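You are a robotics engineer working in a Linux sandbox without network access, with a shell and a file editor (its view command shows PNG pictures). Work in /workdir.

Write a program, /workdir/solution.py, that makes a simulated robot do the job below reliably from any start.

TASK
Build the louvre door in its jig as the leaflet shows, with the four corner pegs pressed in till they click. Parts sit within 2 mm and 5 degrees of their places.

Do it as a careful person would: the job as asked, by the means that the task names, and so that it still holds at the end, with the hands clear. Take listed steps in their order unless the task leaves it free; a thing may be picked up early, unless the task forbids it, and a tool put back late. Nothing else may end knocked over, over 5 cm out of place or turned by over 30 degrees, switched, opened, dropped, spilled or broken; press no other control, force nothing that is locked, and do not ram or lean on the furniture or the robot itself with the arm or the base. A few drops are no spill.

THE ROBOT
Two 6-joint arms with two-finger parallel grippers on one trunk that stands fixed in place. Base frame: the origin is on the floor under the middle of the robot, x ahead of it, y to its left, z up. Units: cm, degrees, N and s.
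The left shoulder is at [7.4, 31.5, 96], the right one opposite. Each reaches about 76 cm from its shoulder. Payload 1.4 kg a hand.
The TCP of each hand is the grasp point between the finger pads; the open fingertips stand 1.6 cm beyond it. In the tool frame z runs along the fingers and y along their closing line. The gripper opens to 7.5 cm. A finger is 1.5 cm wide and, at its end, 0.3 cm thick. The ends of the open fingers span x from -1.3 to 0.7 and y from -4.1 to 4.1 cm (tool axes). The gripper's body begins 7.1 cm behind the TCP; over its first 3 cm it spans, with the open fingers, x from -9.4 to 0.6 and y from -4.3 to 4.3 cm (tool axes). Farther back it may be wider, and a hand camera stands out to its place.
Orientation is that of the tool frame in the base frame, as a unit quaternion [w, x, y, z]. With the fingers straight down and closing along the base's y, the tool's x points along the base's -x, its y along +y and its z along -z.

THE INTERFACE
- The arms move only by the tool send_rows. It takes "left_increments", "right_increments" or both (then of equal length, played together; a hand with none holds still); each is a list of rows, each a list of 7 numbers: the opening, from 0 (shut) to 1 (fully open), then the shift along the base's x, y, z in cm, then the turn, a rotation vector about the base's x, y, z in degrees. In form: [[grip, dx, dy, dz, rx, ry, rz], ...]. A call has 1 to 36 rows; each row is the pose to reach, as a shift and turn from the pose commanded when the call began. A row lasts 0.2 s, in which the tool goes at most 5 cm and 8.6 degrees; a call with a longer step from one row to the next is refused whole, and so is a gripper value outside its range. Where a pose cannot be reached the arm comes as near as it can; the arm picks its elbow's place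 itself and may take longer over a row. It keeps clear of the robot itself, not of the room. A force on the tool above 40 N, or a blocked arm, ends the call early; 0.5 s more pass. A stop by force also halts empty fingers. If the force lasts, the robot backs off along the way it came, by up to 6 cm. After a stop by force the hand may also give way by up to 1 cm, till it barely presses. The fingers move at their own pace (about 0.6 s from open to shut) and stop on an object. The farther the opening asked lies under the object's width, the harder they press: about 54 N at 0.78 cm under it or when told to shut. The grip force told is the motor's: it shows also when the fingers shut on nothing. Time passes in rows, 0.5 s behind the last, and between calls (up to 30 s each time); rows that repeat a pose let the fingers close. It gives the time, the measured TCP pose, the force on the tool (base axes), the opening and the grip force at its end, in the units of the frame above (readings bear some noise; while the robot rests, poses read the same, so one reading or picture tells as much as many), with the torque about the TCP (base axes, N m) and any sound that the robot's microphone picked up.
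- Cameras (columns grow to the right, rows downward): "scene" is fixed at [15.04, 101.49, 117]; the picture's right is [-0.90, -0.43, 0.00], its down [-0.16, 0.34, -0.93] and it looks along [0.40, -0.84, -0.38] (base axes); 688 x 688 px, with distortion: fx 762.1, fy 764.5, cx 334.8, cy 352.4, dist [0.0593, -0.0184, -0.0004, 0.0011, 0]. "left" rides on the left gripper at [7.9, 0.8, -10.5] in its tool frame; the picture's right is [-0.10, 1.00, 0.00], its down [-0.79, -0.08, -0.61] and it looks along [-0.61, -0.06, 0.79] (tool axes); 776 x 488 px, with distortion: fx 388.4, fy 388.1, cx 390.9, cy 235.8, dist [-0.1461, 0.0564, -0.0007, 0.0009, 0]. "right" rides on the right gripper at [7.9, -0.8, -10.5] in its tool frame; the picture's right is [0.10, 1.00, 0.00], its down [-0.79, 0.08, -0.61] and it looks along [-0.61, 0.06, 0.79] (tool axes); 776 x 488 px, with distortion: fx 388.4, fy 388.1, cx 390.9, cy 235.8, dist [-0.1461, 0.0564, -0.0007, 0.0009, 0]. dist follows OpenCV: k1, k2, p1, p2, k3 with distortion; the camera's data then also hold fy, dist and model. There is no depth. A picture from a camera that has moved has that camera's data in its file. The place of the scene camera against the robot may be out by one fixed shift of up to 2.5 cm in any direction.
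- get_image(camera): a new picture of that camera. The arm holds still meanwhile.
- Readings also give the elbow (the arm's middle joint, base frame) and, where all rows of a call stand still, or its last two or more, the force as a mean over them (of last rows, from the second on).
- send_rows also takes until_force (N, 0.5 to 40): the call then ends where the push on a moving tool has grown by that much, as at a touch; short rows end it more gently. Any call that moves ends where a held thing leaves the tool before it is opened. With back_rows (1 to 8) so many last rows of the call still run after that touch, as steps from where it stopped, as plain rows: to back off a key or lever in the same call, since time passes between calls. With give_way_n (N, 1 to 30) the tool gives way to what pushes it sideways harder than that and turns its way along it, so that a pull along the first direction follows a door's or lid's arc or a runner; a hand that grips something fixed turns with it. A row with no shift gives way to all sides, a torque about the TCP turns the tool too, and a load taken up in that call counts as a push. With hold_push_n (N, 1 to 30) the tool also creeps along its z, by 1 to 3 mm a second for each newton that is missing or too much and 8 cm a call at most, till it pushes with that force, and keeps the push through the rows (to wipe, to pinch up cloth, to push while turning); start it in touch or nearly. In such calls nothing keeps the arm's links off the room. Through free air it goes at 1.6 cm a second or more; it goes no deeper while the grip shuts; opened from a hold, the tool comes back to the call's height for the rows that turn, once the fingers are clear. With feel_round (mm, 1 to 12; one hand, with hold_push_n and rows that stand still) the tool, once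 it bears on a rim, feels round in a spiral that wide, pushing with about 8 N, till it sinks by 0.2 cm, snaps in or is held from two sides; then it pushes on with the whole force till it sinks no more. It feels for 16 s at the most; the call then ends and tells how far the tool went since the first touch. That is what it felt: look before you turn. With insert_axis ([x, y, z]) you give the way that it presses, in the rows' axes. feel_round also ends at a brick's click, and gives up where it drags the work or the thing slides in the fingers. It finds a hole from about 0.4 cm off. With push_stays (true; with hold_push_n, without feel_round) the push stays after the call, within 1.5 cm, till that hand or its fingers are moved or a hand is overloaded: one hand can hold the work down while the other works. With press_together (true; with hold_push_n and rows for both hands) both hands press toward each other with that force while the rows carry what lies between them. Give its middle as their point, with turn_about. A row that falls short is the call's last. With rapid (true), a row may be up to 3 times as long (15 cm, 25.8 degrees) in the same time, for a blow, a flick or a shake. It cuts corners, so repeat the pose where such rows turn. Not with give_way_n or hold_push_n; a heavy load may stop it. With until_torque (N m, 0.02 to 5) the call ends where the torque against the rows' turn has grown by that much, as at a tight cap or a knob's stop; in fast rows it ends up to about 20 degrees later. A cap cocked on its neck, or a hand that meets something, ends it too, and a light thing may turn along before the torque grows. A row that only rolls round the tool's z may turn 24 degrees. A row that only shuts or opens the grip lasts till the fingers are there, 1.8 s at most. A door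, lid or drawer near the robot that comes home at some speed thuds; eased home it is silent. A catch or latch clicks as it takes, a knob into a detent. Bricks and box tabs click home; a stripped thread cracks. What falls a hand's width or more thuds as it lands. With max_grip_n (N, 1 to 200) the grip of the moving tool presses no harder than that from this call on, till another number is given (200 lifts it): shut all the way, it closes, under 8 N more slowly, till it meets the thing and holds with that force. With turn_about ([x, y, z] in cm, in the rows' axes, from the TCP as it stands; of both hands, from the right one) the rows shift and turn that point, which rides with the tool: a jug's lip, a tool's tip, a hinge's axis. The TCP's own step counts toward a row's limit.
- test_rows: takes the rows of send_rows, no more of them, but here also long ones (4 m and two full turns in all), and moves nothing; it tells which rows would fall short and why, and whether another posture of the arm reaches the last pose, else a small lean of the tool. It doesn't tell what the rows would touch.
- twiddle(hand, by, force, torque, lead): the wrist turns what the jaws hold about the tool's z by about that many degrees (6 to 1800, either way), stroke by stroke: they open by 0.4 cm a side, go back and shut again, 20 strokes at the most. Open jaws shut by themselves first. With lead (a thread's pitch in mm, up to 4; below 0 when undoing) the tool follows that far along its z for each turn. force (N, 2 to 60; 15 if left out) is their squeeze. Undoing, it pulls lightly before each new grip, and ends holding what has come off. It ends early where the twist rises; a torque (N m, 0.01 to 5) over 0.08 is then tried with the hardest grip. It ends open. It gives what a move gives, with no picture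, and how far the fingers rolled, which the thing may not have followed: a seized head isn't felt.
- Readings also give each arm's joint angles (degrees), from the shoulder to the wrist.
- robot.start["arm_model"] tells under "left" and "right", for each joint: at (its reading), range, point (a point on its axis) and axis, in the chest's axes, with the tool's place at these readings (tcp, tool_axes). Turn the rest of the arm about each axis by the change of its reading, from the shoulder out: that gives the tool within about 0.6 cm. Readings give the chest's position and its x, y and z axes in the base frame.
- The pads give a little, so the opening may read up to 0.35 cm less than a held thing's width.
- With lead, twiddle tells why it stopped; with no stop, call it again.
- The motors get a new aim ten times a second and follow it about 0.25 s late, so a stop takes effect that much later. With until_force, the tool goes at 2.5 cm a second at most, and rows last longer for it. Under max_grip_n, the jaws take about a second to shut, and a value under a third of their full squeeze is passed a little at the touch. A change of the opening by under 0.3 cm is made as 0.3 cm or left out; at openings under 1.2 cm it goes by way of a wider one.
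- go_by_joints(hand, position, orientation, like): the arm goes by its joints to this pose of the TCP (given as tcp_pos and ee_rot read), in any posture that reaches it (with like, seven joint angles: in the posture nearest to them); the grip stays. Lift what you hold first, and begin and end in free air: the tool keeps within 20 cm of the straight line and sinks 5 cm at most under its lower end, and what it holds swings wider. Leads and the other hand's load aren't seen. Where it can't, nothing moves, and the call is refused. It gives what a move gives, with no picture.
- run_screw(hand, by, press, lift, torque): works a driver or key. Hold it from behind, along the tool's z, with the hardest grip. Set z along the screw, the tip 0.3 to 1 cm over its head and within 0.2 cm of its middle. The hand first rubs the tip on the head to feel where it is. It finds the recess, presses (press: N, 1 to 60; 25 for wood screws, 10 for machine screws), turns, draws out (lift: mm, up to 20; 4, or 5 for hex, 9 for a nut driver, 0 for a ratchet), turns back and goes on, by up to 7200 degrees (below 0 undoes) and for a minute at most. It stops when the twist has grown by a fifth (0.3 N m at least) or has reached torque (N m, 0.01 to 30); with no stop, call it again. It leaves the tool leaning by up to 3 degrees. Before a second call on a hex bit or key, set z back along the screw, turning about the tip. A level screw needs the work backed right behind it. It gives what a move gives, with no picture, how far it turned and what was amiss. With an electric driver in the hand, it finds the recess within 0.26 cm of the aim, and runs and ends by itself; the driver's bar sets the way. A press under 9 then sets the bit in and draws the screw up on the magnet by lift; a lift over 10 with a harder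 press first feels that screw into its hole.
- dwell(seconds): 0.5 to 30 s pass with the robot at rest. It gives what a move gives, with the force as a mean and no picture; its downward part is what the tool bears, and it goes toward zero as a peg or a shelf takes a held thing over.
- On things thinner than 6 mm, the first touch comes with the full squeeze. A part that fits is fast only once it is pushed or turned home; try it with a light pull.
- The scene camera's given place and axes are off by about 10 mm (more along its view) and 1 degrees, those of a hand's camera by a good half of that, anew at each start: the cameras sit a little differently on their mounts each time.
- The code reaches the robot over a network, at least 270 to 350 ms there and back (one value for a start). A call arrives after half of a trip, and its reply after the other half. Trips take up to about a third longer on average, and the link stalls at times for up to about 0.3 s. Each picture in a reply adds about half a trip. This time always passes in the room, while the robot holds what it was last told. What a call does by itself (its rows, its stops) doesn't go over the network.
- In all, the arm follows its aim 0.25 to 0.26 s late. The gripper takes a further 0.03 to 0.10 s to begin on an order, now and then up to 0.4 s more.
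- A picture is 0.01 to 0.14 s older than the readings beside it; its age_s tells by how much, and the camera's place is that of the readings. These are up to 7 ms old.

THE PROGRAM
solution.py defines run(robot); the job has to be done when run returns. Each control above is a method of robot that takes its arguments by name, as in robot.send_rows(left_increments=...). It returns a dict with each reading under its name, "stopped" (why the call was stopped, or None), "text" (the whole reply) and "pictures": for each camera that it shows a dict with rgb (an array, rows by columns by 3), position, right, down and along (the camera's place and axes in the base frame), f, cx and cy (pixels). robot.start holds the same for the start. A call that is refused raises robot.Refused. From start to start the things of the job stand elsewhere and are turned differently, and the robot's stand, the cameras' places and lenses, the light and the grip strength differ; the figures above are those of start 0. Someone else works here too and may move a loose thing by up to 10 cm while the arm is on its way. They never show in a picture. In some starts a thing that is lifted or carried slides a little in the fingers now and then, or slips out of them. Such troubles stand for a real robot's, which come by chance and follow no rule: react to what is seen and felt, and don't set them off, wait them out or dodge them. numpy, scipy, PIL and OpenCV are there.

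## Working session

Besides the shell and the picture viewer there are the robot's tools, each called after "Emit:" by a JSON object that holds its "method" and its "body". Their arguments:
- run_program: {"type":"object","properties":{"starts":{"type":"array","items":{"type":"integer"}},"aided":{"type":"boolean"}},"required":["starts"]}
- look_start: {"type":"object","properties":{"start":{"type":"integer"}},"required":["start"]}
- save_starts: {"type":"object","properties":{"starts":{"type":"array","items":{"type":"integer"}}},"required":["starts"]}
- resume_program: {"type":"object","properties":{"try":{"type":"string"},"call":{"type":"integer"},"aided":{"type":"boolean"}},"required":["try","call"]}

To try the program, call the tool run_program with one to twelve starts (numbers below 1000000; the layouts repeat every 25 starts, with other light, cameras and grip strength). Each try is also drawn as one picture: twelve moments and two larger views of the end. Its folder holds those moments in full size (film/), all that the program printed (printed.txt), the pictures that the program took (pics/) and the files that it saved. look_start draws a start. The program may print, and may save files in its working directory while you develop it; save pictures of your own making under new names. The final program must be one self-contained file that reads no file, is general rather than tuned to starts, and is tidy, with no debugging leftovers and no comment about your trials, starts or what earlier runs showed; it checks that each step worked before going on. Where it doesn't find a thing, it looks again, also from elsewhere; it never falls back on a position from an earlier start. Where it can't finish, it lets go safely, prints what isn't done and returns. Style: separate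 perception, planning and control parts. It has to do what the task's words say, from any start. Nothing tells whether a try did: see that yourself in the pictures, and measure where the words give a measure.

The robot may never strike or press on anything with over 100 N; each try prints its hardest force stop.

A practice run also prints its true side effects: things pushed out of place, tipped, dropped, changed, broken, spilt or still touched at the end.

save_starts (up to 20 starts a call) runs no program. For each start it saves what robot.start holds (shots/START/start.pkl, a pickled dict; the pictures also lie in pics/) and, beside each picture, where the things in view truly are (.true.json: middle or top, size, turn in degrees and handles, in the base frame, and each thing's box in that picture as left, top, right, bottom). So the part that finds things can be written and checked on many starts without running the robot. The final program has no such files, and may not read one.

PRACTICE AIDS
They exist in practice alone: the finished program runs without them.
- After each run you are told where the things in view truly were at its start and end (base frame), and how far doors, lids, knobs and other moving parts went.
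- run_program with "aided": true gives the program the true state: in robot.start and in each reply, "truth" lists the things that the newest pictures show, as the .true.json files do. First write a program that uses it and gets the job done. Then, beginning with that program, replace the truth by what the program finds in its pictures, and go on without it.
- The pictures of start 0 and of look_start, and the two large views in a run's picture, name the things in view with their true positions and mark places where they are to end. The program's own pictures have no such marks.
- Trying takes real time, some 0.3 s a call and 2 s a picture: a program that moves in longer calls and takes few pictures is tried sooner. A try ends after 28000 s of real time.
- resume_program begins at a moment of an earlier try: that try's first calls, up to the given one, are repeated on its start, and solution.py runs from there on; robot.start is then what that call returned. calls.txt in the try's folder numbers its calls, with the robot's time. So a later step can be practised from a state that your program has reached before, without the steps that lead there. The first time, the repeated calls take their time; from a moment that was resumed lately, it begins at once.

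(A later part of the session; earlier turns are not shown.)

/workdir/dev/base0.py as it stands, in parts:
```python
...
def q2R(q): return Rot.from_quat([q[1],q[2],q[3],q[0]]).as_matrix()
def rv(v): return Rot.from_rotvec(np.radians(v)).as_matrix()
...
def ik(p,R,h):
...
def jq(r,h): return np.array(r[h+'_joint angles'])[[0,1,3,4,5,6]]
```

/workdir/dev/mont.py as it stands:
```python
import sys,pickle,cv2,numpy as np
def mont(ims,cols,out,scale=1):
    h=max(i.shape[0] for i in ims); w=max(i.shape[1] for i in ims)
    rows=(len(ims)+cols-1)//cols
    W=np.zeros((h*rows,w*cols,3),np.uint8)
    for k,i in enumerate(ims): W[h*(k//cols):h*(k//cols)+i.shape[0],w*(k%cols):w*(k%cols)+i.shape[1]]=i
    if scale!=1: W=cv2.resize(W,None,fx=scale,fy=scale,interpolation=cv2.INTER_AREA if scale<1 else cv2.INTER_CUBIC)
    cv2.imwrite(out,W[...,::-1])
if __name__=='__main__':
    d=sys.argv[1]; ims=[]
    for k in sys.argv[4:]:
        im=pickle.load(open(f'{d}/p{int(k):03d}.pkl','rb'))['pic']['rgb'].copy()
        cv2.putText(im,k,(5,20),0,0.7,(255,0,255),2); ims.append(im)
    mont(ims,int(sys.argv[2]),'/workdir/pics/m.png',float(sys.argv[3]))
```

```bash
cd /workdir; ls runs/005_start20/*.pkl | wc -l; cat runs/005_start20/printed.txt | head; python3 - <<'E'
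import sys,pickle,glob,numpy as np
sys.path.insert(0,'dev')
from base0 import *
np.set_printoptions(precision=2,suppress=True,linewidth=200,sign=' ',floatmode='fixed')
pq=None
for k,f in enumerate(sorted(glob.glob('runs/005_start20/p*.pkl'))[:57]):
    d=pickle.load(open(f,'rb')); h=d['cam']
    qc=ik(*d['cmd'][h],h); r=d['read']; q=ik(r[h+'_tcp_pos'],q2R(r[h+'_ee_rot']),h)
    pic=d['pic']
    if pq is not None and k>12: print(k,'dcmd',qc-pq[0],'dq',jq(r,h)-pq[1],'err',jq(r,h)-qc, 'perr',np.array(r[h+'_tcp_pos'])-d['cmd'][h][0])
    pq=(qc,jq(r,h))
E
```

```text
83
Traceback (most recent call last):
  File "solution.py", line 85, in run
    jmove(h,q,1); g.pic(h)
    ~~~~~^^^^^^^
  File "solution.py", line 61, in jmove
    n=int(max(1,np.ceil(np.abs(q-q0).max()/4)))
13 dcmd [25.53  4.88 -7.48 16.94 18.00 84.15] dq [25.20  4.60 -7.50 16.60 17.90 83.50] err [-0.11  0.14 -0.32 -0.06 -0.15 -0.41] perr [ 0.12 -0.06  0.02]
14 dcmd [ -0.70  18.69 -13.43   4.79   5.45  34.03] dq [ -0.40  18.30 -13.10   4.70   5.50  34.20] err [ 0.19 -0.25  0.01 -0.15 -0.10 -0.24] perr [-0.04 -0.13  0.06]
15 dcmd [-26.05  -2.34   2.02  -3.23 -30.23 -44.50] dq [-26.10  -1.90   2.10  -2.90 -29.90 -44.30] err [ 0.14  0.19  0.09  0.18  0.23 -0.04] perr [-0.17  0.06 -0.16]
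16 dcmd [ 27.63  -8.92  17.33 -15.52  37.80  23.41] dq [ 27.40  -8.60  16.90 -15.30  37.40  23.30] err [-0.10  0.51 -0.35  0.40 -0.17 -0.14] perr [-0.01  0.03 -0.15]
17 dcmd [-36.63 -23.00  12.99  -4.45 -41.72 -57.85] dq [-36.40 -23.20  13.20  -4.70 -41.30 -57.50] err [ 0.13  0.31 -0.14  0.15  0.25  0.20] perr [-0.04  0.00 -0.09]
18 dcmd [ -7.96  19.79 -14.24   9.61  -6.61 -75.24] dq [ -7.90  19.10 -13.90   9.70  -6.60 -75.30] err [ 0.19 -0.38  0.20  0.24  0.25  0.15] perr [-0.16 -0.01  0.10]
19 dcmd [  5.70 -35.30  41.37 -34.51  -1.30  54.16] dq [  5.70 -34.60  40.80 -34.40  -1.50  54.20] err [ 0.20  0.32 -0.37  0.36  0.05  0.19] perr [ 0.00 -0.10  0.01]
20 dcmd [ 27.69  45.34 -59.98  50.02  39.61 -29.84] dq [ 27.30  44.80 -59.40  49.60  39.30 -29.70] err [-0.19 -0.22  0.21 -0.06 -0.26  0.33] perr [-0.04  0.10  0.02]
21 dcmd [-4.81  7.02 -9.97  2.82 -8.99 65.16] dq [ -4.50   7.20 -10.20   2.90  -8.30  64.60] err [ 0.11 -0.04 -0.02  0.02  0.44 -0.23] perr [ 0.05  0.03  0.05]
22 dcmd [-17.88 -43.22  47.19 -24.46 -23.00  10.55] dq [-17.90 -42.80  46.90 -24.20 -23.30  10.40] err [ 0.09  0.38 -0.31  0.29  0.14 -0.38] perr [ 0.01  0.02 -0.08]
23 dcmd [-24.40  10.06  -1.48  -0.82 -13.22 -83.62] dq [-24.40   9.40  -1.10  -0.80 -13.20 -83.00] err [ 0.09 -0.28  0.06  0.30  0.16  0.24] perr [-0.12 -0.04  0.06]
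24 dcmd [ 42.61  32.14 -48.69  28.63  39.54  43.40] dq [ 42.50  32.60 -49.10  28.40  39.00  43.00] err [-0.02  0.18 -0.35  0.07 -0.38 -0.16] perr [ 0.02 -0.14  0.01]
25 dcmd [ -3.28 -33.99  51.16 -44.78  -8.80 -15.36] dq [ -2.90 -33.60  51.30 -44.70  -8.10 -14.80] err [ 0.36  0.57 -0.21  0.15  0.32  0.40] perr [-0.01 -0.08 -0.18]
26 dcmd [ -2.10  34.12 -39.54  19.14  -2.01  33.13] dq [ -2.10  33.20 -39.10  18.70  -2.10  32.50] err [ 0.36 -0.35  0.24 -0.29  0.24 -0.23] perr [-0.06 -0.15  0.11]
27 dcmd [ 0.15  0.15  0.15  0.15  0.15  0.15] dq [ 0.00  0.10  0.00  0.20  0.10  0.20] err [ 0.21 -0.40  0.09 -0.24  0.19 -0.18] perr [ 0.08 -0.12  0.22]
28 dcmd [ 0.15  0.15  0.15  0.15  0.15  0.15] dq [ 0.10  0.20  0.00  0.20  0.00  0.30] err [ 0.16 -0.35 -0.06 -0.19  0.04 -0.03] perr [ 0.09 -0.15  0.18]
29 dcmd [ 0.15  0.15  0.15  0.15  0.15  0.15] dq [ 0.10  0.40 -0.10  0.50  0.10 -0.10] err [ 0.11 -0.10 -0.31  0.16 -0.01 -0.28] perr [ 0.05 -0.10  0.14]
30 dcmd [ 0.15  0.15  0.15  0.15  0.15  0.15] dq [ 0.10  0.10  0.10  0.00  0.00  0.30] err [ 0.06 -0.15 -0.36  0.01 -0.16 -0.13] perr [ 0.13 -0.16  0.19]
31 dcmd [ 0.15  0.15  0.15  0.15  0.15  0.15] dq [ 0.00  0.30  0.00  0.50  0.10  0.10] err [-0.09 -0.00 -0.51  0.36 -0.21 -0.18] perr [ 0.11 -0.06  0.19]
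32 dcmd [ 0.15  0.15  0.15  0.15  0.15  0.15] dq [ 0.30  0.10  0.50  0.00  0.40  0.20] err [ 0.06 -0.05 -0.16  0.21  0.04 -0.13] perr [ 0.02 -0.02  0.08]
33 dcmd [ 0.15  0.15  0.15  0.15  0.15  0.15] dq [ 0.00  0.00  0.40  0.00 -0.10  0.00] err [-0.09 -0.20  0.09  0.06 -0.21 -0.28] perr [-0.02  0.01  0.09]
34 dcmd [-0.15 -0.15 -0.15 -0.15 -0.15 -0.15] dq [ 0.00  0.20 -0.60  0.20  0.10  0.10] err [ 0.06  0.15 -0.36  0.41  0.04 -0.03] perr [-0.03 -0.01  0.01]
35 dcmd [-0.15 -0.15 -0.15 -0.15 -0.15 -0.15] dq [-0.10  0.00  0.10 -0.20 -0.10  0.00] err [ 0.11  0.30 -0.11  0.36  0.09  0.12] perr [-0.10  0.04 -0.14]
36 dcmd [-0.15 -0.15 -0.15 -0.15 -0.15 -0.15] dq [-0.20 -0.10 -0.10 -0.40 -0.10  0.00] err [ 0.06  0.35 -0.06  0.11  0.14  0.27] perr [-0.11  0.02 -0.26]
37 dcmd [-0.15 -0.15 -0.15 -0.15 -0.15 -0.15] dq [ 0.00  0.10 -0.30  0.20  0.00 -0.10] err [ 0.21  0.60 -0.21  0.46  0.29  0.32] perr [-0.18  0.03 -0.28]
38 dcmd [-0.15 -0.15 -0.15 -0.15 -0.15 -0.15] dq [-0.20 -0.40 -0.10 -0.40 -0.30 -0.10] err [ 0.16  0.35 -0.16  0.21  0.14  0.37] perr [-0.10 -0.01 -0.20]
39 dcmd [-0.15 -0.15 -0.15 -0.15 -0.15 -0.15] dq [ 0.00 -0.10 -0.10 -0.30 -0.20 -0.50] err [ 0.31  0.40 -0.11  0.06  0.09  0.02] perr [-0.12 -0.14 -0.22]
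40 dcmd [-0.15 -0.15 -0.15 -0.15 -0.15 -0.15] dq [-0.20  0.00 -0.20  0.20  0.10  0.00] err [ 0.26  0.55 -0.16  0.41  0.34  0.17] perr [-0.22  0.01 -0.29]
41 dcmd [-1.00  1.00  0.30 -0.30 -0.60 -0.30] dq [-1.20  0.10  0.40 -0.60 -0.70 -0.60] err [ 0.06 -0.35 -0.06  0.11  0.24 -0.13] perr [ 0.08  0.02  0.20]
42 dcmd [ 0.60  0.60  0.30  0.60  1.00 -0.60] dq [ 0.30  0.50  0.60  0.30  0.50 -0.50] err [-0.24 -0.45  0.24 -0.19 -0.26 -0.03] perr [ 0.10  0.01  0.18]
43 dcmd [ 1.00  1.00  2.00  1.00  1.00 -1.00] dq [ 0.90  0.90  1.60  1.10  1.00 -1.00] err [-0.34 -0.55 -0.16 -0.09 -0.26 -0.03] perr [ 0.29  0.02  0.31]
44 dcmd [-0.60 -0.60 -1.00  0.60 -0.30  1.00] dq [-0.10  0.10 -1.10  0.90  0.00  0.70] err [ 0.16  0.15 -0.26  0.21  0.04 -0.33] perr [ 0.04 -0.09  0.01]
45 dcmd [ 0.60  1.00  1.00  2.00  0.30 -0.60] dq [ 0.30  0.70  0.40  2.40  0.10 -0.10] err [-0.14 -0.15 -0.86  0.61 -0.16  0.17] perr [ 0.24 -0.12  0.38]
46 dcmd [-0.60  2.00  0.30 -0.60 -1.00  0.30] dq [-0.50  1.90  0.60 -0.50 -0.80 -0.10] err [-0.04 -0.25 -0.56  0.71  0.04 -0.23] perr [ 0.09 -0.00  0.38]
47 dcmd [-1.00 -2.00 -0.60 -2.00  0.30  1.00] dq [-0.80 -1.30 -0.30 -2.10  0.30  1.10] err [ 0.16  0.45 -0.26  0.61  0.04 -0.13] perr [-0.19  0.05 -0.17]
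48 dcmd [-0.30  0.30  0.60  2.00 -1.00  0.60] dq [-0.30  0.00  0.50  1.40 -0.90  0.50] err [ 0.16  0.15 -0.36  0.01  0.14 -0.23] perr [ 0.14 -0.13  0.01]
49 dcmd [-2.00  0.60  0.60  1.00  0.30 -0.30] dq [-2.10  0.40  0.10  1.30  0.20  0.00] err [ 0.06 -0.05 -0.86  0.31  0.04  0.07] perr [ 0.28 -0.24  0.30]
50 dcmd [-0.60 -1.00  0.30 -0.60 -1.00  1.00] dq [-0.60 -0.30  0.70 -0.30 -0.90  0.70] err [ 0.06  0.65 -0.46  0.61  0.14 -0.23] perr [-0.09  0.05 -0.14]
51 dcmd [ 0.60 -2.00 -1.00  0.60  2.00  0.30] dq [ 0.30 -2.20 -0.50  0.00  1.50  0.20] err [-0.24  0.45  0.04  0.01 -0.36 -0.33] perr [-0.06  0.11 -0.29]
52 dcmd [ 0.30 -0.30 -0.30 -2.00 -0.30  2.00] dq [ 0.30 -0.30 -0.60 -1.40  0.00  2.00] err [-0.24  0.45 -0.26  0.61 -0.06 -0.33] perr [-0.14  0.24 -0.19]
53 dcmd [-0.60 -1.00 -2.00  0.30 -0.30  0.60] dq [-0.30 -0.70 -2.00  0.00 -0.30  0.70] err [ 0.06  0.75 -0.26  0.31 -0.06 -0.23] perr [-0.11  0.01 -0.34]
54 dcmd [-2.00  0.60  1.00  0.60  0.60  0.60] dq [-1.80  0.00  0.80  0.20  0.50  0.80] err [ 0.26  0.15 -0.46 -0.09 -0.16 -0.03] perr [ 0.15 -0.29  0.06]
55 dcmd [ 0.60 -2.00 -0.30  0.60  1.00 -1.00] dq [ 0.30 -1.60  0.00  0.40  0.90 -0.70] err [-0.04  0.55 -0.16 -0.29 -0.26  0.27] perr [ 0.09 -0.12 -0.33]
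56 dcmd [ 2.00  0.30  2.00  0.30  2.00  0.30] dq [ 2.00 -0.10  1.40  0.90  2.00  0.10] err [-0.04  0.15 -0.76  0.31 -0.26  0.07] perr [ 0.21 -0.20  0.15]
```

```bash
cd /workdir; cat > dev/eng0.py <<'E'
import numpy as np, cv2, pickle
from scipy.spatial.transform import Rotation as Rot
from base0 import *
def pose(R=None,p=(0,0,0)):
    T=np.eye(4); T[:3,3]=p
    if R is not None: T[:3,:3]=R
    return T
def inv(T): return pose(T[:3,:3].T,-T[:3,:3].T@T[:3,3])
def app(T,P): return np.asarray(P)@T[:3,:3].T+T[:3,3]
def tw(x): return pose(rv(x[3:]),x[:3])
class View:
    def __init__(s,pic):
        s.rgb=pic['rgb']; s.f=np.array([pic['f'],pic['fy']]); s.c=np.array([pic['cx'],pic['cy']]); s.k=np.array(pic['dist'])
        R=np.array([pic['right'],pic['down'],pic['along']]).T; u,_,vt=np.linalg.svd(R)
        s.T=pose(u@vt,pic['position']); s.h,s.w=s.rgb.shape[:2]
        im=cv2.GaussianBlur(s.rgb.astype(np.float32),(0,0),0.7)
        s.gx=cv2.Sobel(im,-1,1,0,ksize=3)/8; s.gy=cv2.Sobel(im,-1,0,1,ksize=3)/8
        s.mask=None
    def proj(s,P):
        z=np.maximum(P[...,2],0.5); x=P[...,0]/z; y=P[...,1]/z; r=np.minimum(x*x+y*y,3.)
        k1,k2,p1,p2,k3=s.k; g=1+r*(k1+r*(k2+r*k3))
        return np.stack([x*g+2*p1*x*y+p2*(r+2*x*x),y*g+p1*(r+2*y*y)+2*p2*x*y],-1)*s.f+s.c
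    def rays(s,uv):
        K=np.array([[s.f[0],0,s.c[0]],[0,s.f[1],s.c[1]],[0,0,1]])
        n=cv2.undistortPointsIter(np.asarray(uv,float).reshape(-1,1,2),K,s.k,None,None,(3,30,1e-6)).reshape(-1,2) if hasattr(cv2,'undistortPointsIter') else cv2.undistortPoints(np.asarray(uv,float).reshape(-1,1,2),K,s.k,criteria=(3,30,1e-6)).reshape(-1,2)
        return np.c_[n,np.ones(len(n))]
class Model:
    def __init__(s): s.P=[];s.D=[];s.S=[];s.tag=[]
    def line(s,a,b,n=None,tag=0):
        a=np.array(a,float);b=np.array(b,float);L=np.linalg.norm(b-a); n=n or 8
        for t in (np.arange(n)+1)/(n+1): s.P.append(a+(b-a)*t); s.D.append((b-a)/L); s.tag.append(tag)
    def circle(s,c,r,n=12,tag=0):
        for t in np.arange(n)*2*np.pi/n:
            s.P.append(np.array(c)+r*np.array([np.cos(t),np.sin(t),0])); s.D.append([-np.sin(t),np.cos(t),0]); s.tag.append(tag)
    def box(s,a,b,T=np.eye(4)):
        lo=np.minimum(a,b);hi=np.maximum(a,b); s.S.append((inv(T),lo+.02,hi-.02))
    def done(s): s.P=np.array(s.P);s.D=np.array(s.D,float);s.tag=np.array(s.tag); return s
def hidden(P,eye,S):
    out=np.zeros(len(P),bool)
    for T,lo,hi in S:
        a=app(T,P); d=app(T,eye)-a; d[np.abs(d)<1e-9]=1e-9
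        t0=(lo-a)/d;t1=(hi-a)/d
        n=np.minimum(t0,t1).max(1); f=np.maximum(t0,t1).min(1)
        out|=(n<f)&(f>0)&(n<1)
    return out
def search(v,M,T,rng,sel=None):
    """T: model->cam. returns idx,normal,uv,cand offsets,strength"""
    Pc=app(T,M.P); uv=v.proj(Pc); t=v.proj(app(T,M.P+.02*M.D))-uv; L=np.linalg.norm(t,axis=1); t/=L[:,None]+1e-9
    okk=(Pc[:,2]>3)&(uv[:,0]>4)&(uv[:,0]<v.w-5)&(uv[:,1]>4)&(uv[:,1]<v.h-5)&~hidden(M.P,inv(T)[:3,3],M.S)&(L>.02*.25*v.f[0]/np.maximum(Pc[:,2],1))
    if sel is not None: okk&=sel
    i=np.nonzero(okk)[0]
    if v.mask is not None: i=i[v.mask[uv[i,1].astype(int),uv[i,0].astype(int)]==0]
    uv=uv[i];t=t[i];n=np.c_[-t[:,1],t[:,0]]
    s=np.arange(-rng-1,rng+2,1.)
    d=0;e=0
    for a in(-1.5,0,1.5):
        q=(uv[:,None]+s[None,:,None]*n[:,None]+a*t[:,None]).astype(np.float32)
        gx=cv2.remap(v.gx,q[...,0],q[...,1],1);gy=cv2.remap(v.gy,q[...,0],q[...,1],1)
        d=d+gx*n[:,0,None,None]+gy*n[:,1,None,None]; e=e+gx*t[:,0,None,None]+gy*t[:,1,None,None]
    m=np.linalg.norm(d,axis=2)/3; e=np.linalg.norm(e,axis=2)/3
    a,b,c=m[:,:-2],m[:,1:-1],m[:,2:]
    pk=(b>a)&(b>=c)&(b>3)&(e[:,1:-1]<.45*b)
    off=s[1:-1]+np.where(pk,.5*(a-c)/np.minimum(a-2*b+c,-1e-6),0)
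    return i,n,uv,off,np.where(pk,b,0)
def pick(off,st,r,sig):
    w=np.sqrt(st)*np.exp(-.5*((off-r[:,None])/sig)**2); k=w.argmax(1); j=np.arange(len(k))
    return off[j,k],w[j,k]>1e-3
def fit(v,M,T,rngs=(12,6,3),sel=None):
    for rng in rngs:
        i,n,uv,off,st=search(v,M,T,rng,sel); P=M.P[i]
        for it in range(6):
            sig=max(rng*(.6,.5,.4,.33,.28,.25)[it],.7)
            r=((v.proj(app(T,P))-uv)*n).sum(1); o,g=pick(off,st,r,sig*1.5); e=o-r
            w=g/(1+(e/sig)**2)**2
            J=np.stack([((v.proj(app(T@tw(np.eye(6)[k]*.01),P))-uv)*n).sum(1)-r for k in range(6)],1)/.01
            x=np.linalg.solve(J.T@(J*w[:,None])+np.eye(6)*.5,J.T@(w*e)); T=T@tw(x)
    inl=g&(np.abs(e)<1.2)
    return T,dict(i=i,n=n,tgt=uv+o[:,None]*n,inl=inl,e=e,frac=inl.mean(),rms=np.sqrt(np.mean(e[inl]**2)))
def draw(v,M,T,info=None,z=1,im=None,roi=None):
    if im is None: im=cv2.resize(v.rgb,None,fx=z,fy=z,interpolation=cv2.INTER_CUBIC)
    if info is None:
        i,n,uv,_,_=search(v,M,T,1); inl=np.ones(len(i),bool)
    else: i=info['i'];n=info['n'];inl=info['inl']
    uv=(v.proj(app(T,M.P[i]))+.5)*z-.5
    for p,m,g in zip(uv,n,inl):
        t=np.array([m[1],-m[0]])*2
        cv2.line(im,tuple(((p-t)*16).astype(int)),tuple(((p+t)*16).astype(int)),(0,0,255) if g else (255,0,255),1,cv2.LINE_AA,4)
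    return im
def fingermask(v,h):
    poly=np.array([(286,200),(128,385),(190,488),(620,488),(690,385),(610,285),(494,181),(484,200),(495,375),(400,388),(400,435),(303,435),(303,215)])
    m=np.zeros((v.h,v.w),np.uint8)
    if h=='right': poly=np.array([(290,173),(140,320),(85,385),(150,488),(600,488),(680,390),(503,192),(487,205),(487,435),(395,435),(392,385),(285,375),(299,190)])
    cv2.fillPoly(m,[poly.astype(np.int32)],1); v.mask=cv2.dilate(m,np.ones((7,7)))
JP=dict(L=16.1,W=13.3,h=2.8,pl=10.8,pw=7.8,ph=.2,bx=14.6,by=11.6,bw=1.2,lx=4.,ly=4.,ch=.15,off=0.)
def jig(P):
    M=Model(); L,W,h=P['L'],P['W'],P['h']; bh=3.6-h
    M.box([-L,-W,-h],[L,W,0]); M.box([-P['pl'],-P['pw'],0],[P['pl'],P['pw'],P['ph']])
    for s in(1,-1):
        for z in(0,-h):
            M.line([-L,s*W,z],[L,s*W,z],24,1+(z<0)); M.line([s*L,-W,z],[s*L,W,z],20,1+(z<0))
        for z in(P['ph'],0):
            M.line([-P['pl'],s*P['pw'],z],[P['pl'],s*P['pw'],z],14,3); M.line([s*P['pl'],-P['pw'],z],[s*P['pl'],P['pw'],z],10,3)
        for t in(1,-1):
            x0,y0,w=P['bx'],P['by'],P['bw']; x1,y1=x0+w,y0+w; xa=x0-P['lx']; ya=y0-P['ly']; c=P['ch']
            M.line([s*L,t*W,0],[s*L,t*W,-h],3,2)
            M.box([s*xa,t*y0,0],[s*x1,t*y1,bh-c]); M.box([s*x0,t*ya,0],[s*x1,t*y1,bh-c])
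            M.box([s*xa,t*(y0+c),0],[s*x1,t*y1,bh]); M.box([s*(x0+c),t*ya,0],[s*x1,t*y1,bh])
            for z,c,tg in((0,0,4),(bh,P['ch'],5)):
                o=[(xa,y0+c),(x0+c,y0+c),(x0+c,ya),(x1,ya),(x1,y1),(xa,y1),(xa,y0+c)]
                for a,b,n in zip(o,o[1:],(6,6,2,8,8,2)): M.line([s*a[0],t*a[1],z],[s*b[0],t*b[1],z],n,tg)
    return M.done()
E
cat > dev/t1.py <<'E'
import sys; sys.path.insert(0,'/workdir/dev')
from eng0 import *
from mont import mont
M=jig(JP); TJ=pose(None,[37.5,9,76.8]); ims=[]
for k in (0,3,8,12,60,66):
    d=pickle.load(open(f'/workdir/runs/005_start20/p{k:03d}.pkl','rb')); v=View(d['pic']); fingermask(v,d['cam'])
    T=inv(v.T)@TJ
    ims.append(draw(v,M,T))
mont(ims,3,'/workdir/pics/m.png',.8)
E
python3 dev/t1.py; python3 -c "import cv2,numpy,scipy; print(cv2.__version__,numpy.__version__,scipy.__version__)"
```

```text
4.12.0 2.3.5 1.16.1
```

View /workdir/pics/m.png

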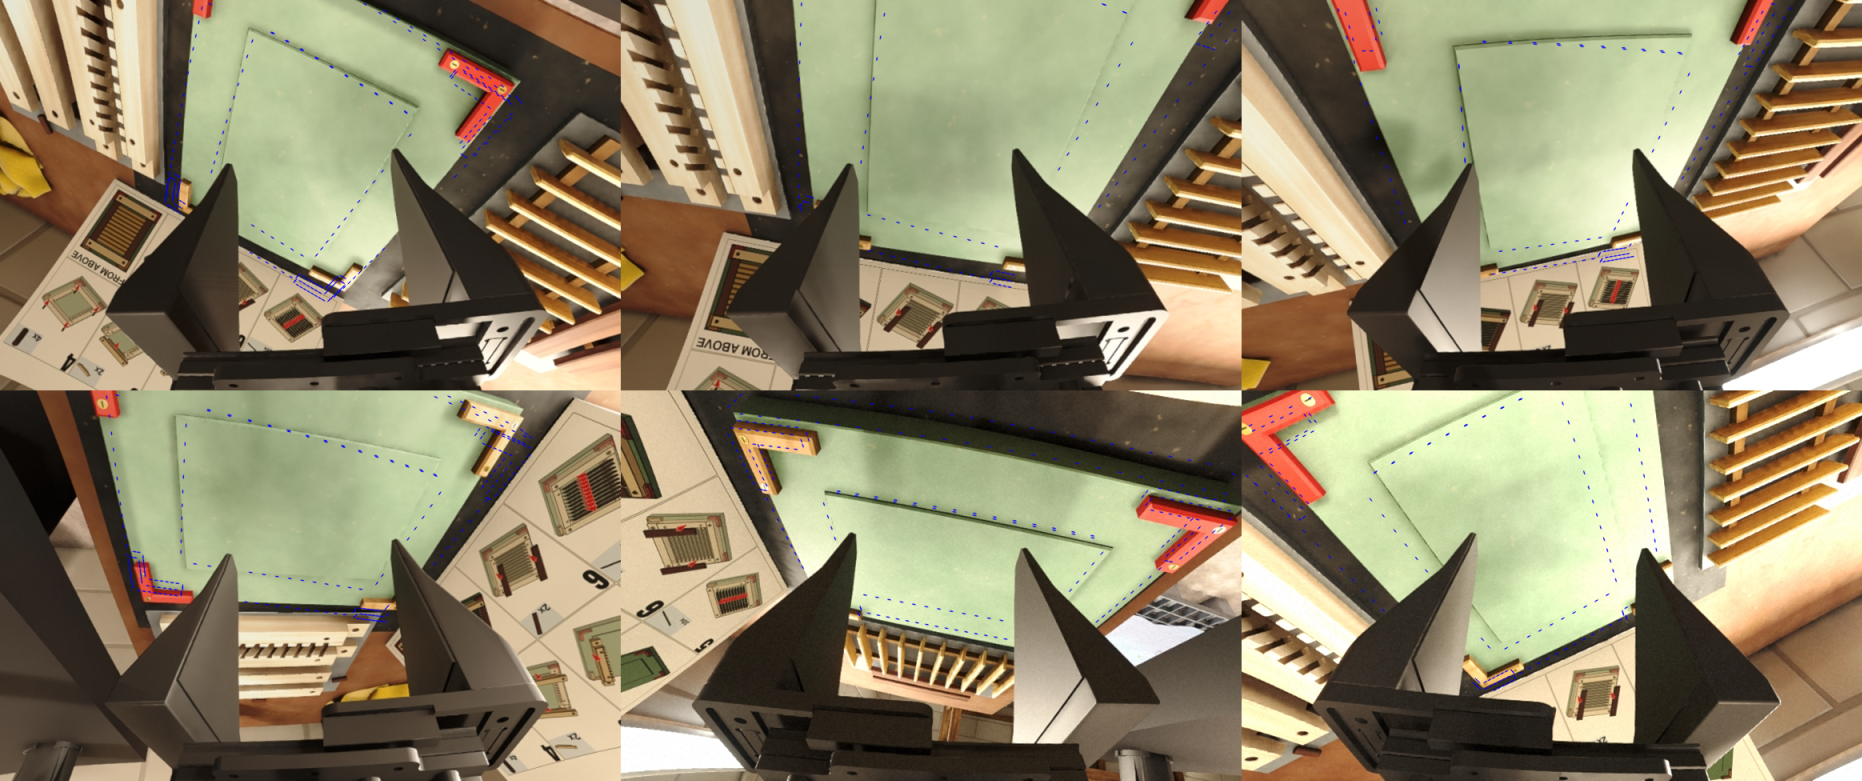

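```bash
cd /workdir; cat > dev/t2.py <<'E'
import sys; sys.path.insert(0,'/workdir/dev')
from eng0 import *
from mont import mont
np.set_printoptions(precision=2,suppress=True,linewidth=200)
def joint(views,Ts,build,P,keys,rng,iters=3):
    for it in range(iters):
        M=build(P); Ms=[build({**P,k:P[k]+.01}) for k in keys]
        H=np.eye(len(keys))*1.;b=np.zeros(len(keys)); inf=[]
        for j,v in enumerate(views):
            Ts[j],f=fit(v,M,Ts[j],(rng,)); T=Ts[j]; inf.append(f)
            i=f['i'];n=f['n']; uv=v.proj(app(T,M.P[i])); e=((f['tgt']-uv)*n).sum(1); w=(np.abs(e)<rng)/(1+(e/(rng/3))**2)**2
            Jp=np.stack([((v.proj(app(T@tw(np.eye(6)[k]*.01),M.P[i]))-uv)*n).sum(1) for k in range(6)],1)/.01
            Jm=np.stack([((v.proj(app(T,m.P[i]))-uv)*n).sum(1) for m in Ms],1)/.01
            A=Jp.T@(Jp*w[:,None])+np.eye(6)*.01; B=Jp.T@(Jm*w[:,None]); K=np.linalg.solve(A,B)
            H+=Jm.T@(Jm*w[:,None])-B.T@K; b+=Jm.T@(w*e)-K.T@(Jp.T@(w*e))
        x=np.linalg.solve(H,b)
        for k,d in zip(keys,x): P[k]+=d
        print({k:round(P[k],3) for k in keys},'frac',np.mean([f['frac'] for f in inf]).round(2),'rms',np.mean([f['rms'] for f in inf]).round(2))
    return inf
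if __name__=='__main__':
    P=dict(JP); M=jig(P); TJ=pose(None,[37.5,9,76.8]); V=[];Ts=[]
    for k in range(83):
        d=pickle.load(open(f'/workdir/runs/005_start20/p{k:03d}.pkl','rb')); v=View(d['pic']); fingermask(v,d['cam'])
        T,f=fit(v,M,inv(v.T)@TJ,(25,15,8),sel=np.isin(M.tag,(1,5))); T,f=fit(v,M,T,(6,3))
        V.append(v);Ts.append(T)
    S=list(range(26))+list(range(57,83))
    Vs=[V[k] for k in S];Tt=[Ts[k] for k in S]
    keys=[k for k in P if k not in('L','off')]
    joint(Vs,Tt,jig,P,keys,8,4); joint(Vs,Tt,jig,P,keys,5,4); inf=joint(Vs,Tt,jig,P,keys,3,4)
    print(np.array([f['frac'] for f in inf]))
    M=jig(P)
    pickle.dump((P,S,Tt),open('/workdir/dev/j.pkl','wb'))
    mont([draw(Vs[k],M,Tt[k],inf[k]) for k in (0,12,29,35)],2,'/workdir/pics/m.png',1)
E
time python3 dev/t2.py
```

```text
{'W': np.float64(13.302), 'h': np.float64(2.799), 'pl': np.float64(10.805), 'pw': np.float64(7.795), 'ph': np.float64(0.18), 'bx': np.float64(14.603), 'by': np.float64(11.612), 'bw': np.float64(1.209), 'lx': np.float64(4.036), 'ly': np.float64(4.054), 'ch': np.float64(0.113)} frac 0.48 rms 0.59
{'W': np.float64(13.291), 'h': np.float64(2.789), 'pl': np.float64(10.807), 'pw': np.float64(7.783), 'ph': np.float64(0.166), 'bx': np.float64(14.605), 'by': np.float64(11.611), 'bw': np.float64(1.209), 'lx': np.float64(4.071), 'ly': np.float64(4.101), 'ch': np.float64(0.069)} frac 0.5 rms 0.6
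{'W': np.float64(13.281), 'h': np.float64(2.779), 'pl': np.float64(10.814), 'pw': np.float64(7.772), 'ph': np.float64(0.153), 'bx': np.float64(14.612), 'by': np.float64(11.607), 'bw': np.float64(1.207), 'lx': np.float64(4.11), 'ly': np.float64(4.151), 'ch': np.float64(0.025)} frac 0.52 rms 0.6
{'W': np.float64(13.275), 'h': np.float64(2.771), 'pl': np.float64(10.816), 'pw': np.float64(7.766), 'ph': np.float64(0.137), 'bx': np.float64(14.616), 'by': np.float64(11.601), 'bw': np.float64(1.208), 'lx': np.float64(4.139), 'ly': np.float64(4.187), 'ch': np.float64(-0.006)} frac 0.54 rms 0.6
{'W': np.float64(13.287), 'h': np.float64(2.764), 'pl': np.float64(10.815), 'pw': np.float64(7.769), 'ph': np.float64(0.128), 'bx': np.float64(14.612), 'by': np.float64(11.6), 'bw': np.float64(1.217), 'lx': np.float64(4.154), 'ly': np.float64(4.203), 'ch': np.float64(-0.022)} frac 0.56 rms 0.57
{'W': np.float64(13.298), 'h': np.float64(2.759), 'pl': np.float64(10.816), 'pw': np.float64(7.772), 'ph': np.float64(0.118), 'bx': np.float64(14.611), 'by': np.float64(11.601), 'bw': np.float64(1.224), 'lx': np.float64(4.169), 'ly': np.float64(4.213), 'ch': np.float64(-0.035)} frac 0.57 rms 0.56
{'W': np.float64(13.307), 'h': np.float64(2.763), 'pl': np.float64(10.82), 'pw': np.float64(7.777), 'ph': np.float64(0.109), 'bx': np.float64(14.605), 'by': np.float64(11.599), 'bw': np.float64(1.235), 'lx': np.float64(4.173), 'ly': np.float64(4.215), 'ch': np.float64(-0.037)} frac 0.58 rms 0.53
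{'W': np.float64(13.317), 'h': np.float64(2.765), 'pl': np.float64(10.824), 'pw': np.float64(7.782), 'ph': np.float64(0.1), 'bx': np.float64(14.603), 'by': np.float64(11.604), 'bw': np.float64(1.241), 'lx': np.float64(4.179), 'ly': np.float64(4.222), 'ch': np.float64(-0.042)} frac 0.59 rms 0.53
{'W': np.float64(13.326), 'h': np.float64(2.764), 'pl': np.float64(10.821), 'pw': np.float64(7.784), 'ph': np.float64(0.096), 'bx': np.float64(14.621), 'by': np.float64(11.628), 'bw': np.float64(1.222), 'lx': np.float64(4.203), 'ly': np.float64(4.247), 'ch': np.float64(-0.066)} frac 0.58 rms 0.5
{'W': np.float64(13.33), 'h': np.float64(2.766), 'pl': np.float64(10.812), 'pw': np.float64(7.787), 'ph': np.float64(0.095), 'bx': np.float64(14.65), 'by': np.float64(11.665), 'bw': np.float64(1.186), 'lx': np.float64(4.244), 'ly': np.float64(4.288), 'ch': np.float64(-0.102)} frac 0.58 rms 0.49
{'W': np.float64(13.337), 'h': np.float64(2.769), 'pl': np.float64(10.805), 'pw': np.float64(7.79), 'ph': np.float64(0.097), 'bx': np.float64(14.65), 'by': np.float64(11.672), 'bw': np.float64(1.18), 'lx': np.float64(4.25), 'ly': np.float64(4.301), 'ch': np.float64(-0.106)} frac 0.58 rms 0.48
{'W': np.float64(13.343), 'h': np.float64(2.772), 'pl': np.float64(10.798), 'pw': np.float64(7.795), 'ph': np.float64(0.098), 'bx': np.float64(14.646), 'by': np.float64(11.673), 'bw': np.float64(1.181), 'lx': np.float64(4.251), 'ly': np.float64(4.303), 'ch': np.float64(-0.102)} frac 0.58 rms 0.49
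[0.53 0.43 0.67 0.56 0.42 0.42 0.92 0.37 0.2  0.77 0.53 0.55 0.44 0.79 0.38 0.47 0.61 0.56 0.28 0.73 0.93 0.92 0.56 0.78 0.37 0.34 0.79 0.52 0.78 0.56 0.53 0.56 0.71 0.21 0.75 0.47 0.59 0.89 0.45
 0.9  0.73 0.85 0.66 0.75 0.62 0.34 0.74 0.59 0.51 0.42 0.48 0.42]
real	0m6.648s
user	0m5.955s
sys	0m0.826s
```

View /workdir/pics/m.png

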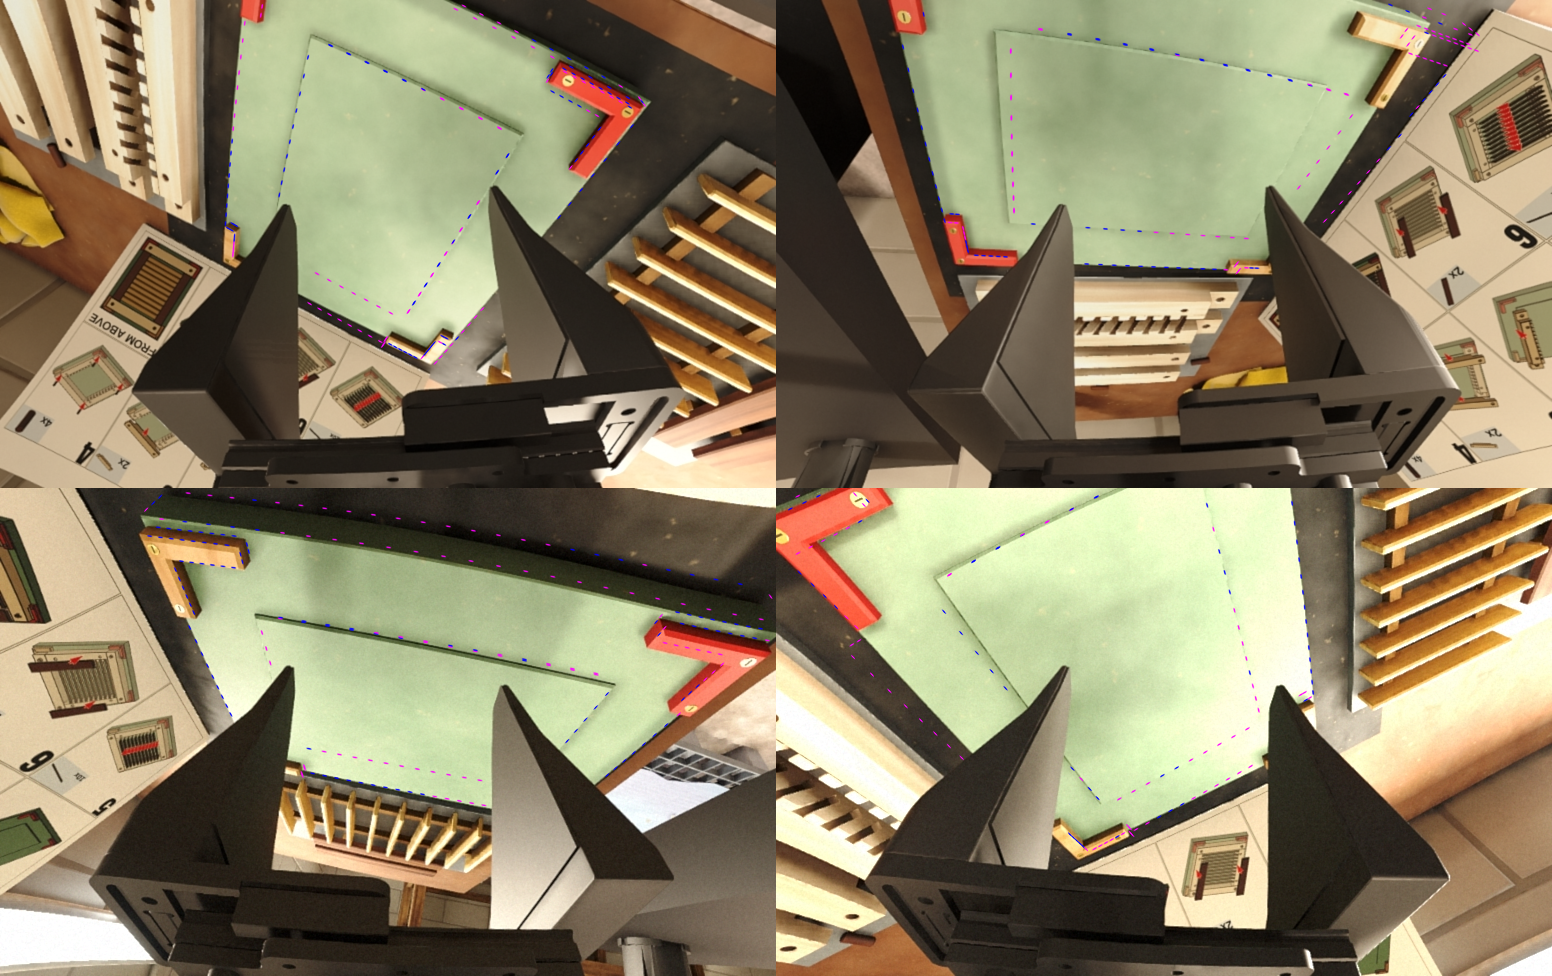

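```bash
cd /workdir; cat >> dev/eng0.py <<'E'
def chamfer(v):
    if hasattr(v,'dt'): return v.dt
    m=v.gx**2+v.gy**2; k=m.argmax(2)[...,None]
    gx=np.take_along_axis(v.gx,k,2)[...,0]; gy=np.take_along_axis(v.gy,k,2)[...,0]
    e=cv2.Canny((gx*16).astype(np.int16),(gy*16).astype(np.int16),16*2.5,16*5,L2gradient=True)>0
    a=np.arctan2(gy,gx)%np.pi*(12/np.pi)
    v.dt=np.stack([cv2.distanceTransform((~(e&(np.abs((a-b+6)%12-6)<1.))).astype(np.uint8),cv2.DIST_L2,3) for b in range(12)])
    return v.dt
def anneal(v,M,T,sd,centre,rng=np.random.default_rng(0),n=500,rounds=12,s0=8,sel=None):
    dt=chamfer(v)
    vis=~hidden(M.P,inv(T)[:3,3],M.S)
    if sel is not None: vis&=sel
    P=app(T,M.P[vis])-centre; D=M.D[vis]@T[:3,:3].T
    a=v.proj(P+centre); t=v.proj(P+centre+.02*D)-a; b=(np.round(np.arctan2(t[:,0],-t[:,1])%np.pi*(12/np.pi))%12).astype(int)
    mu=np.zeros(6); C=np.diag(np.square(sd))
    for r in range(rounds):
        X=rng.multivariate_normal(mu,C,n*(4 if r==0 else 1)); X[0]=mu
        R=Rot.from_rotvec(np.radians(X[:,3:])).as_matrix()
        uv=v.proj(P@R.transpose(0,2,1)+(X[:,None,:3]+centre))
        x=uv[...,0].round().astype(int);y=uv[...,1].round().astype(int); ins=(x>=0)&(x<v.w)&(y>=0)&(y<v.h); x=x.clip(0,v.w-1);y=y.clip(0,v.h-1)
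        if v.mask is not None: ins&=v.mask[y,x]==0
        sig=max(1.2,s0*.8**r); sc=np.where(ins,1/(1+(dt[b,y,x]/sig)**2)-.45,0).sum(1)-.5*((X/sd)**2).sum(1)
        el=X[np.argsort(-sc)[:n//12]]; mu=el[:10].mean(0); C=np.cov(el.T)*1.1+np.diag(np.square(sd))*1e-4
    X=el[0]
    return pose(rv(X[3:]),X[:3]+centre)@pose(None,-centre)@T
E
cat > dev/t3.py <<'E'
import sys; sys.path.insert(0,'/workdir/dev')
from t2 import *
P=dict(JP,lx=4.4,ly=4.4,ch=0.05); M=jig(P); TJ=pose(None,[37.5,9,76.8]); V=[];Ts=[]
for k in range(83):
    d=pickle.load(open(f'/workdir/runs/005_start20/p{k:03d}.pkl','rb')); v=View(d['pic']); fingermask(v,d['cam'])
    best=None
    for rep in range(2):
        T=anneal(v,M,inv(v.T)@TJ,np.array([.5,.5,.5,2.5,2.5,2.5]),np.array([0,0,13.]))
        T,f=fit(v,M,T,(4,3))
        if best is None or f['inl'].sum()>best[0]: best=(f['inl'].sum(),T)
    del v.dt
    V.append(v);Ts.append(best[1])
S=list(range(26))+list(range(57,83))
Vs=[V[k] for k in S];Tt=[Ts[k] for k in S]
keys=[k for k in P if k not in('L','off')]
joint(Vs,Tt,jig,P,keys,6,4); inf=joint(Vs,Tt,jig,P,keys,3,4)
print(np.array([f['frac'] for f in inf]))
M=jig(P)
Ts=[fit(v,M,T,(3,))  for v,T in zip(V,Ts)]
pickle.dump((P,Ts),open('/workdir/dev/j.pkl','wb'))
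mont([draw(Vs[k],M,Tt[k],inf[k],3)[y:y+600,x:x+800] for k,x,y in ((0,1400,100),(12,1528,0),(29,300,0),(29,1528,300))],2,'/workdir/pics/m.png',1)
E
time python3 dev/t3.py | sed 's/np.float64//g'
```

```text
{'W': (13.296), 'h': (2.752), 'pl': (10.776), 'pw': (7.774), 'ph': (0.22), 'bx': (14.59), 'by': (11.594), 'bw': (1.207), 'lx': (4.331), 'ly': (4.338), 'ch': (-0.013)} frac 0.75 rms 0.55
{'W': (13.297), 'h': (2.727), 'pl': (10.757), 'pw': (7.758), 'ph': (0.231), 'bx': (14.582), 'by': (11.587), 'bw': (1.221), 'lx': (4.28), 'ly': (4.286), 'ch': (-0.047)} frac 0.82 rms 0.52
{'W': (13.298), 'h': (2.74), 'pl': (10.751), 'pw': (7.754), 'ph': (0.233), 'bx': (14.618), 'by': (11.622), 'bw': (1.189), 'lx': (4.285), 'ly': (4.301), 'ch': (-0.094)} frac 0.83 rms 0.45
{'W': (13.293), 'h': (2.75), 'pl': (10.747), 'pw': (7.748), 'ph': (0.243), 'bx': (14.63), 'by': (11.623), 'bw': (1.176), 'lx': (4.281), 'ly': (4.293), 'ch': (-0.103)} frac 0.84 rms 0.43
{'W': (13.296), 'h': (2.754), 'pl': (10.745), 'pw': (7.748), 'ph': (0.24), 'bx': (14.628), 'by': (11.618), 'bw': (1.184), 'lx': (4.274), 'ly': (4.284), 'ch': (-0.096)} frac 0.84 rms 0.41
{'W': (13.298), 'h': (2.757), 'pl': (10.743), 'pw': (7.746), 'ph': (0.241), 'bx': (14.627), 'by': (11.613), 'bw': (1.19), 'lx': (4.271), 'ly': (4.277), 'ch': (-0.091)} frac 0.84 rms 0.41
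{'W': (13.299), 'h': (2.759), 'pl': (10.741), 'pw': (7.745), 'ph': (0.243), 'bx': (14.622), 'by': (11.605), 'bw': (1.2), 'lx': (4.264), 'ly': (4.268), 'ch': (-0.083)} frac 0.84 rms 0.4
{'W': (13.3), 'h': (2.76), 'pl': (10.74), 'pw': (7.743), 'ph': (0.247), 'bx': (14.617), 'by': (11.597), 'bw': (1.211), 'lx': (4.259), 'ly': (4.259), 'ch': (-0.076)} frac 0.83 rms 0.4
[0.79 0.9  0.91 0.84 0.9  0.83 0.96 0.86 0.84 0.75 0.88 0.94 0.85 0.88 0.83 0.94 0.64 0.93 0.85 0.73 0.91 0.84 0.88 0.88 0.89 0.88 0.79 0.8  0.87 0.71 0.87 0.81 0.84 0.82 0.76 0.91 0.88 0.84 0.84
 0.92 0.75 0.91 0.78 0.66 0.82 0.82 0.78 0.78 0.7  0.92 0.73 0.75]
real	0m28.777s
user	0m27.757s
sys	0m1.315s
```

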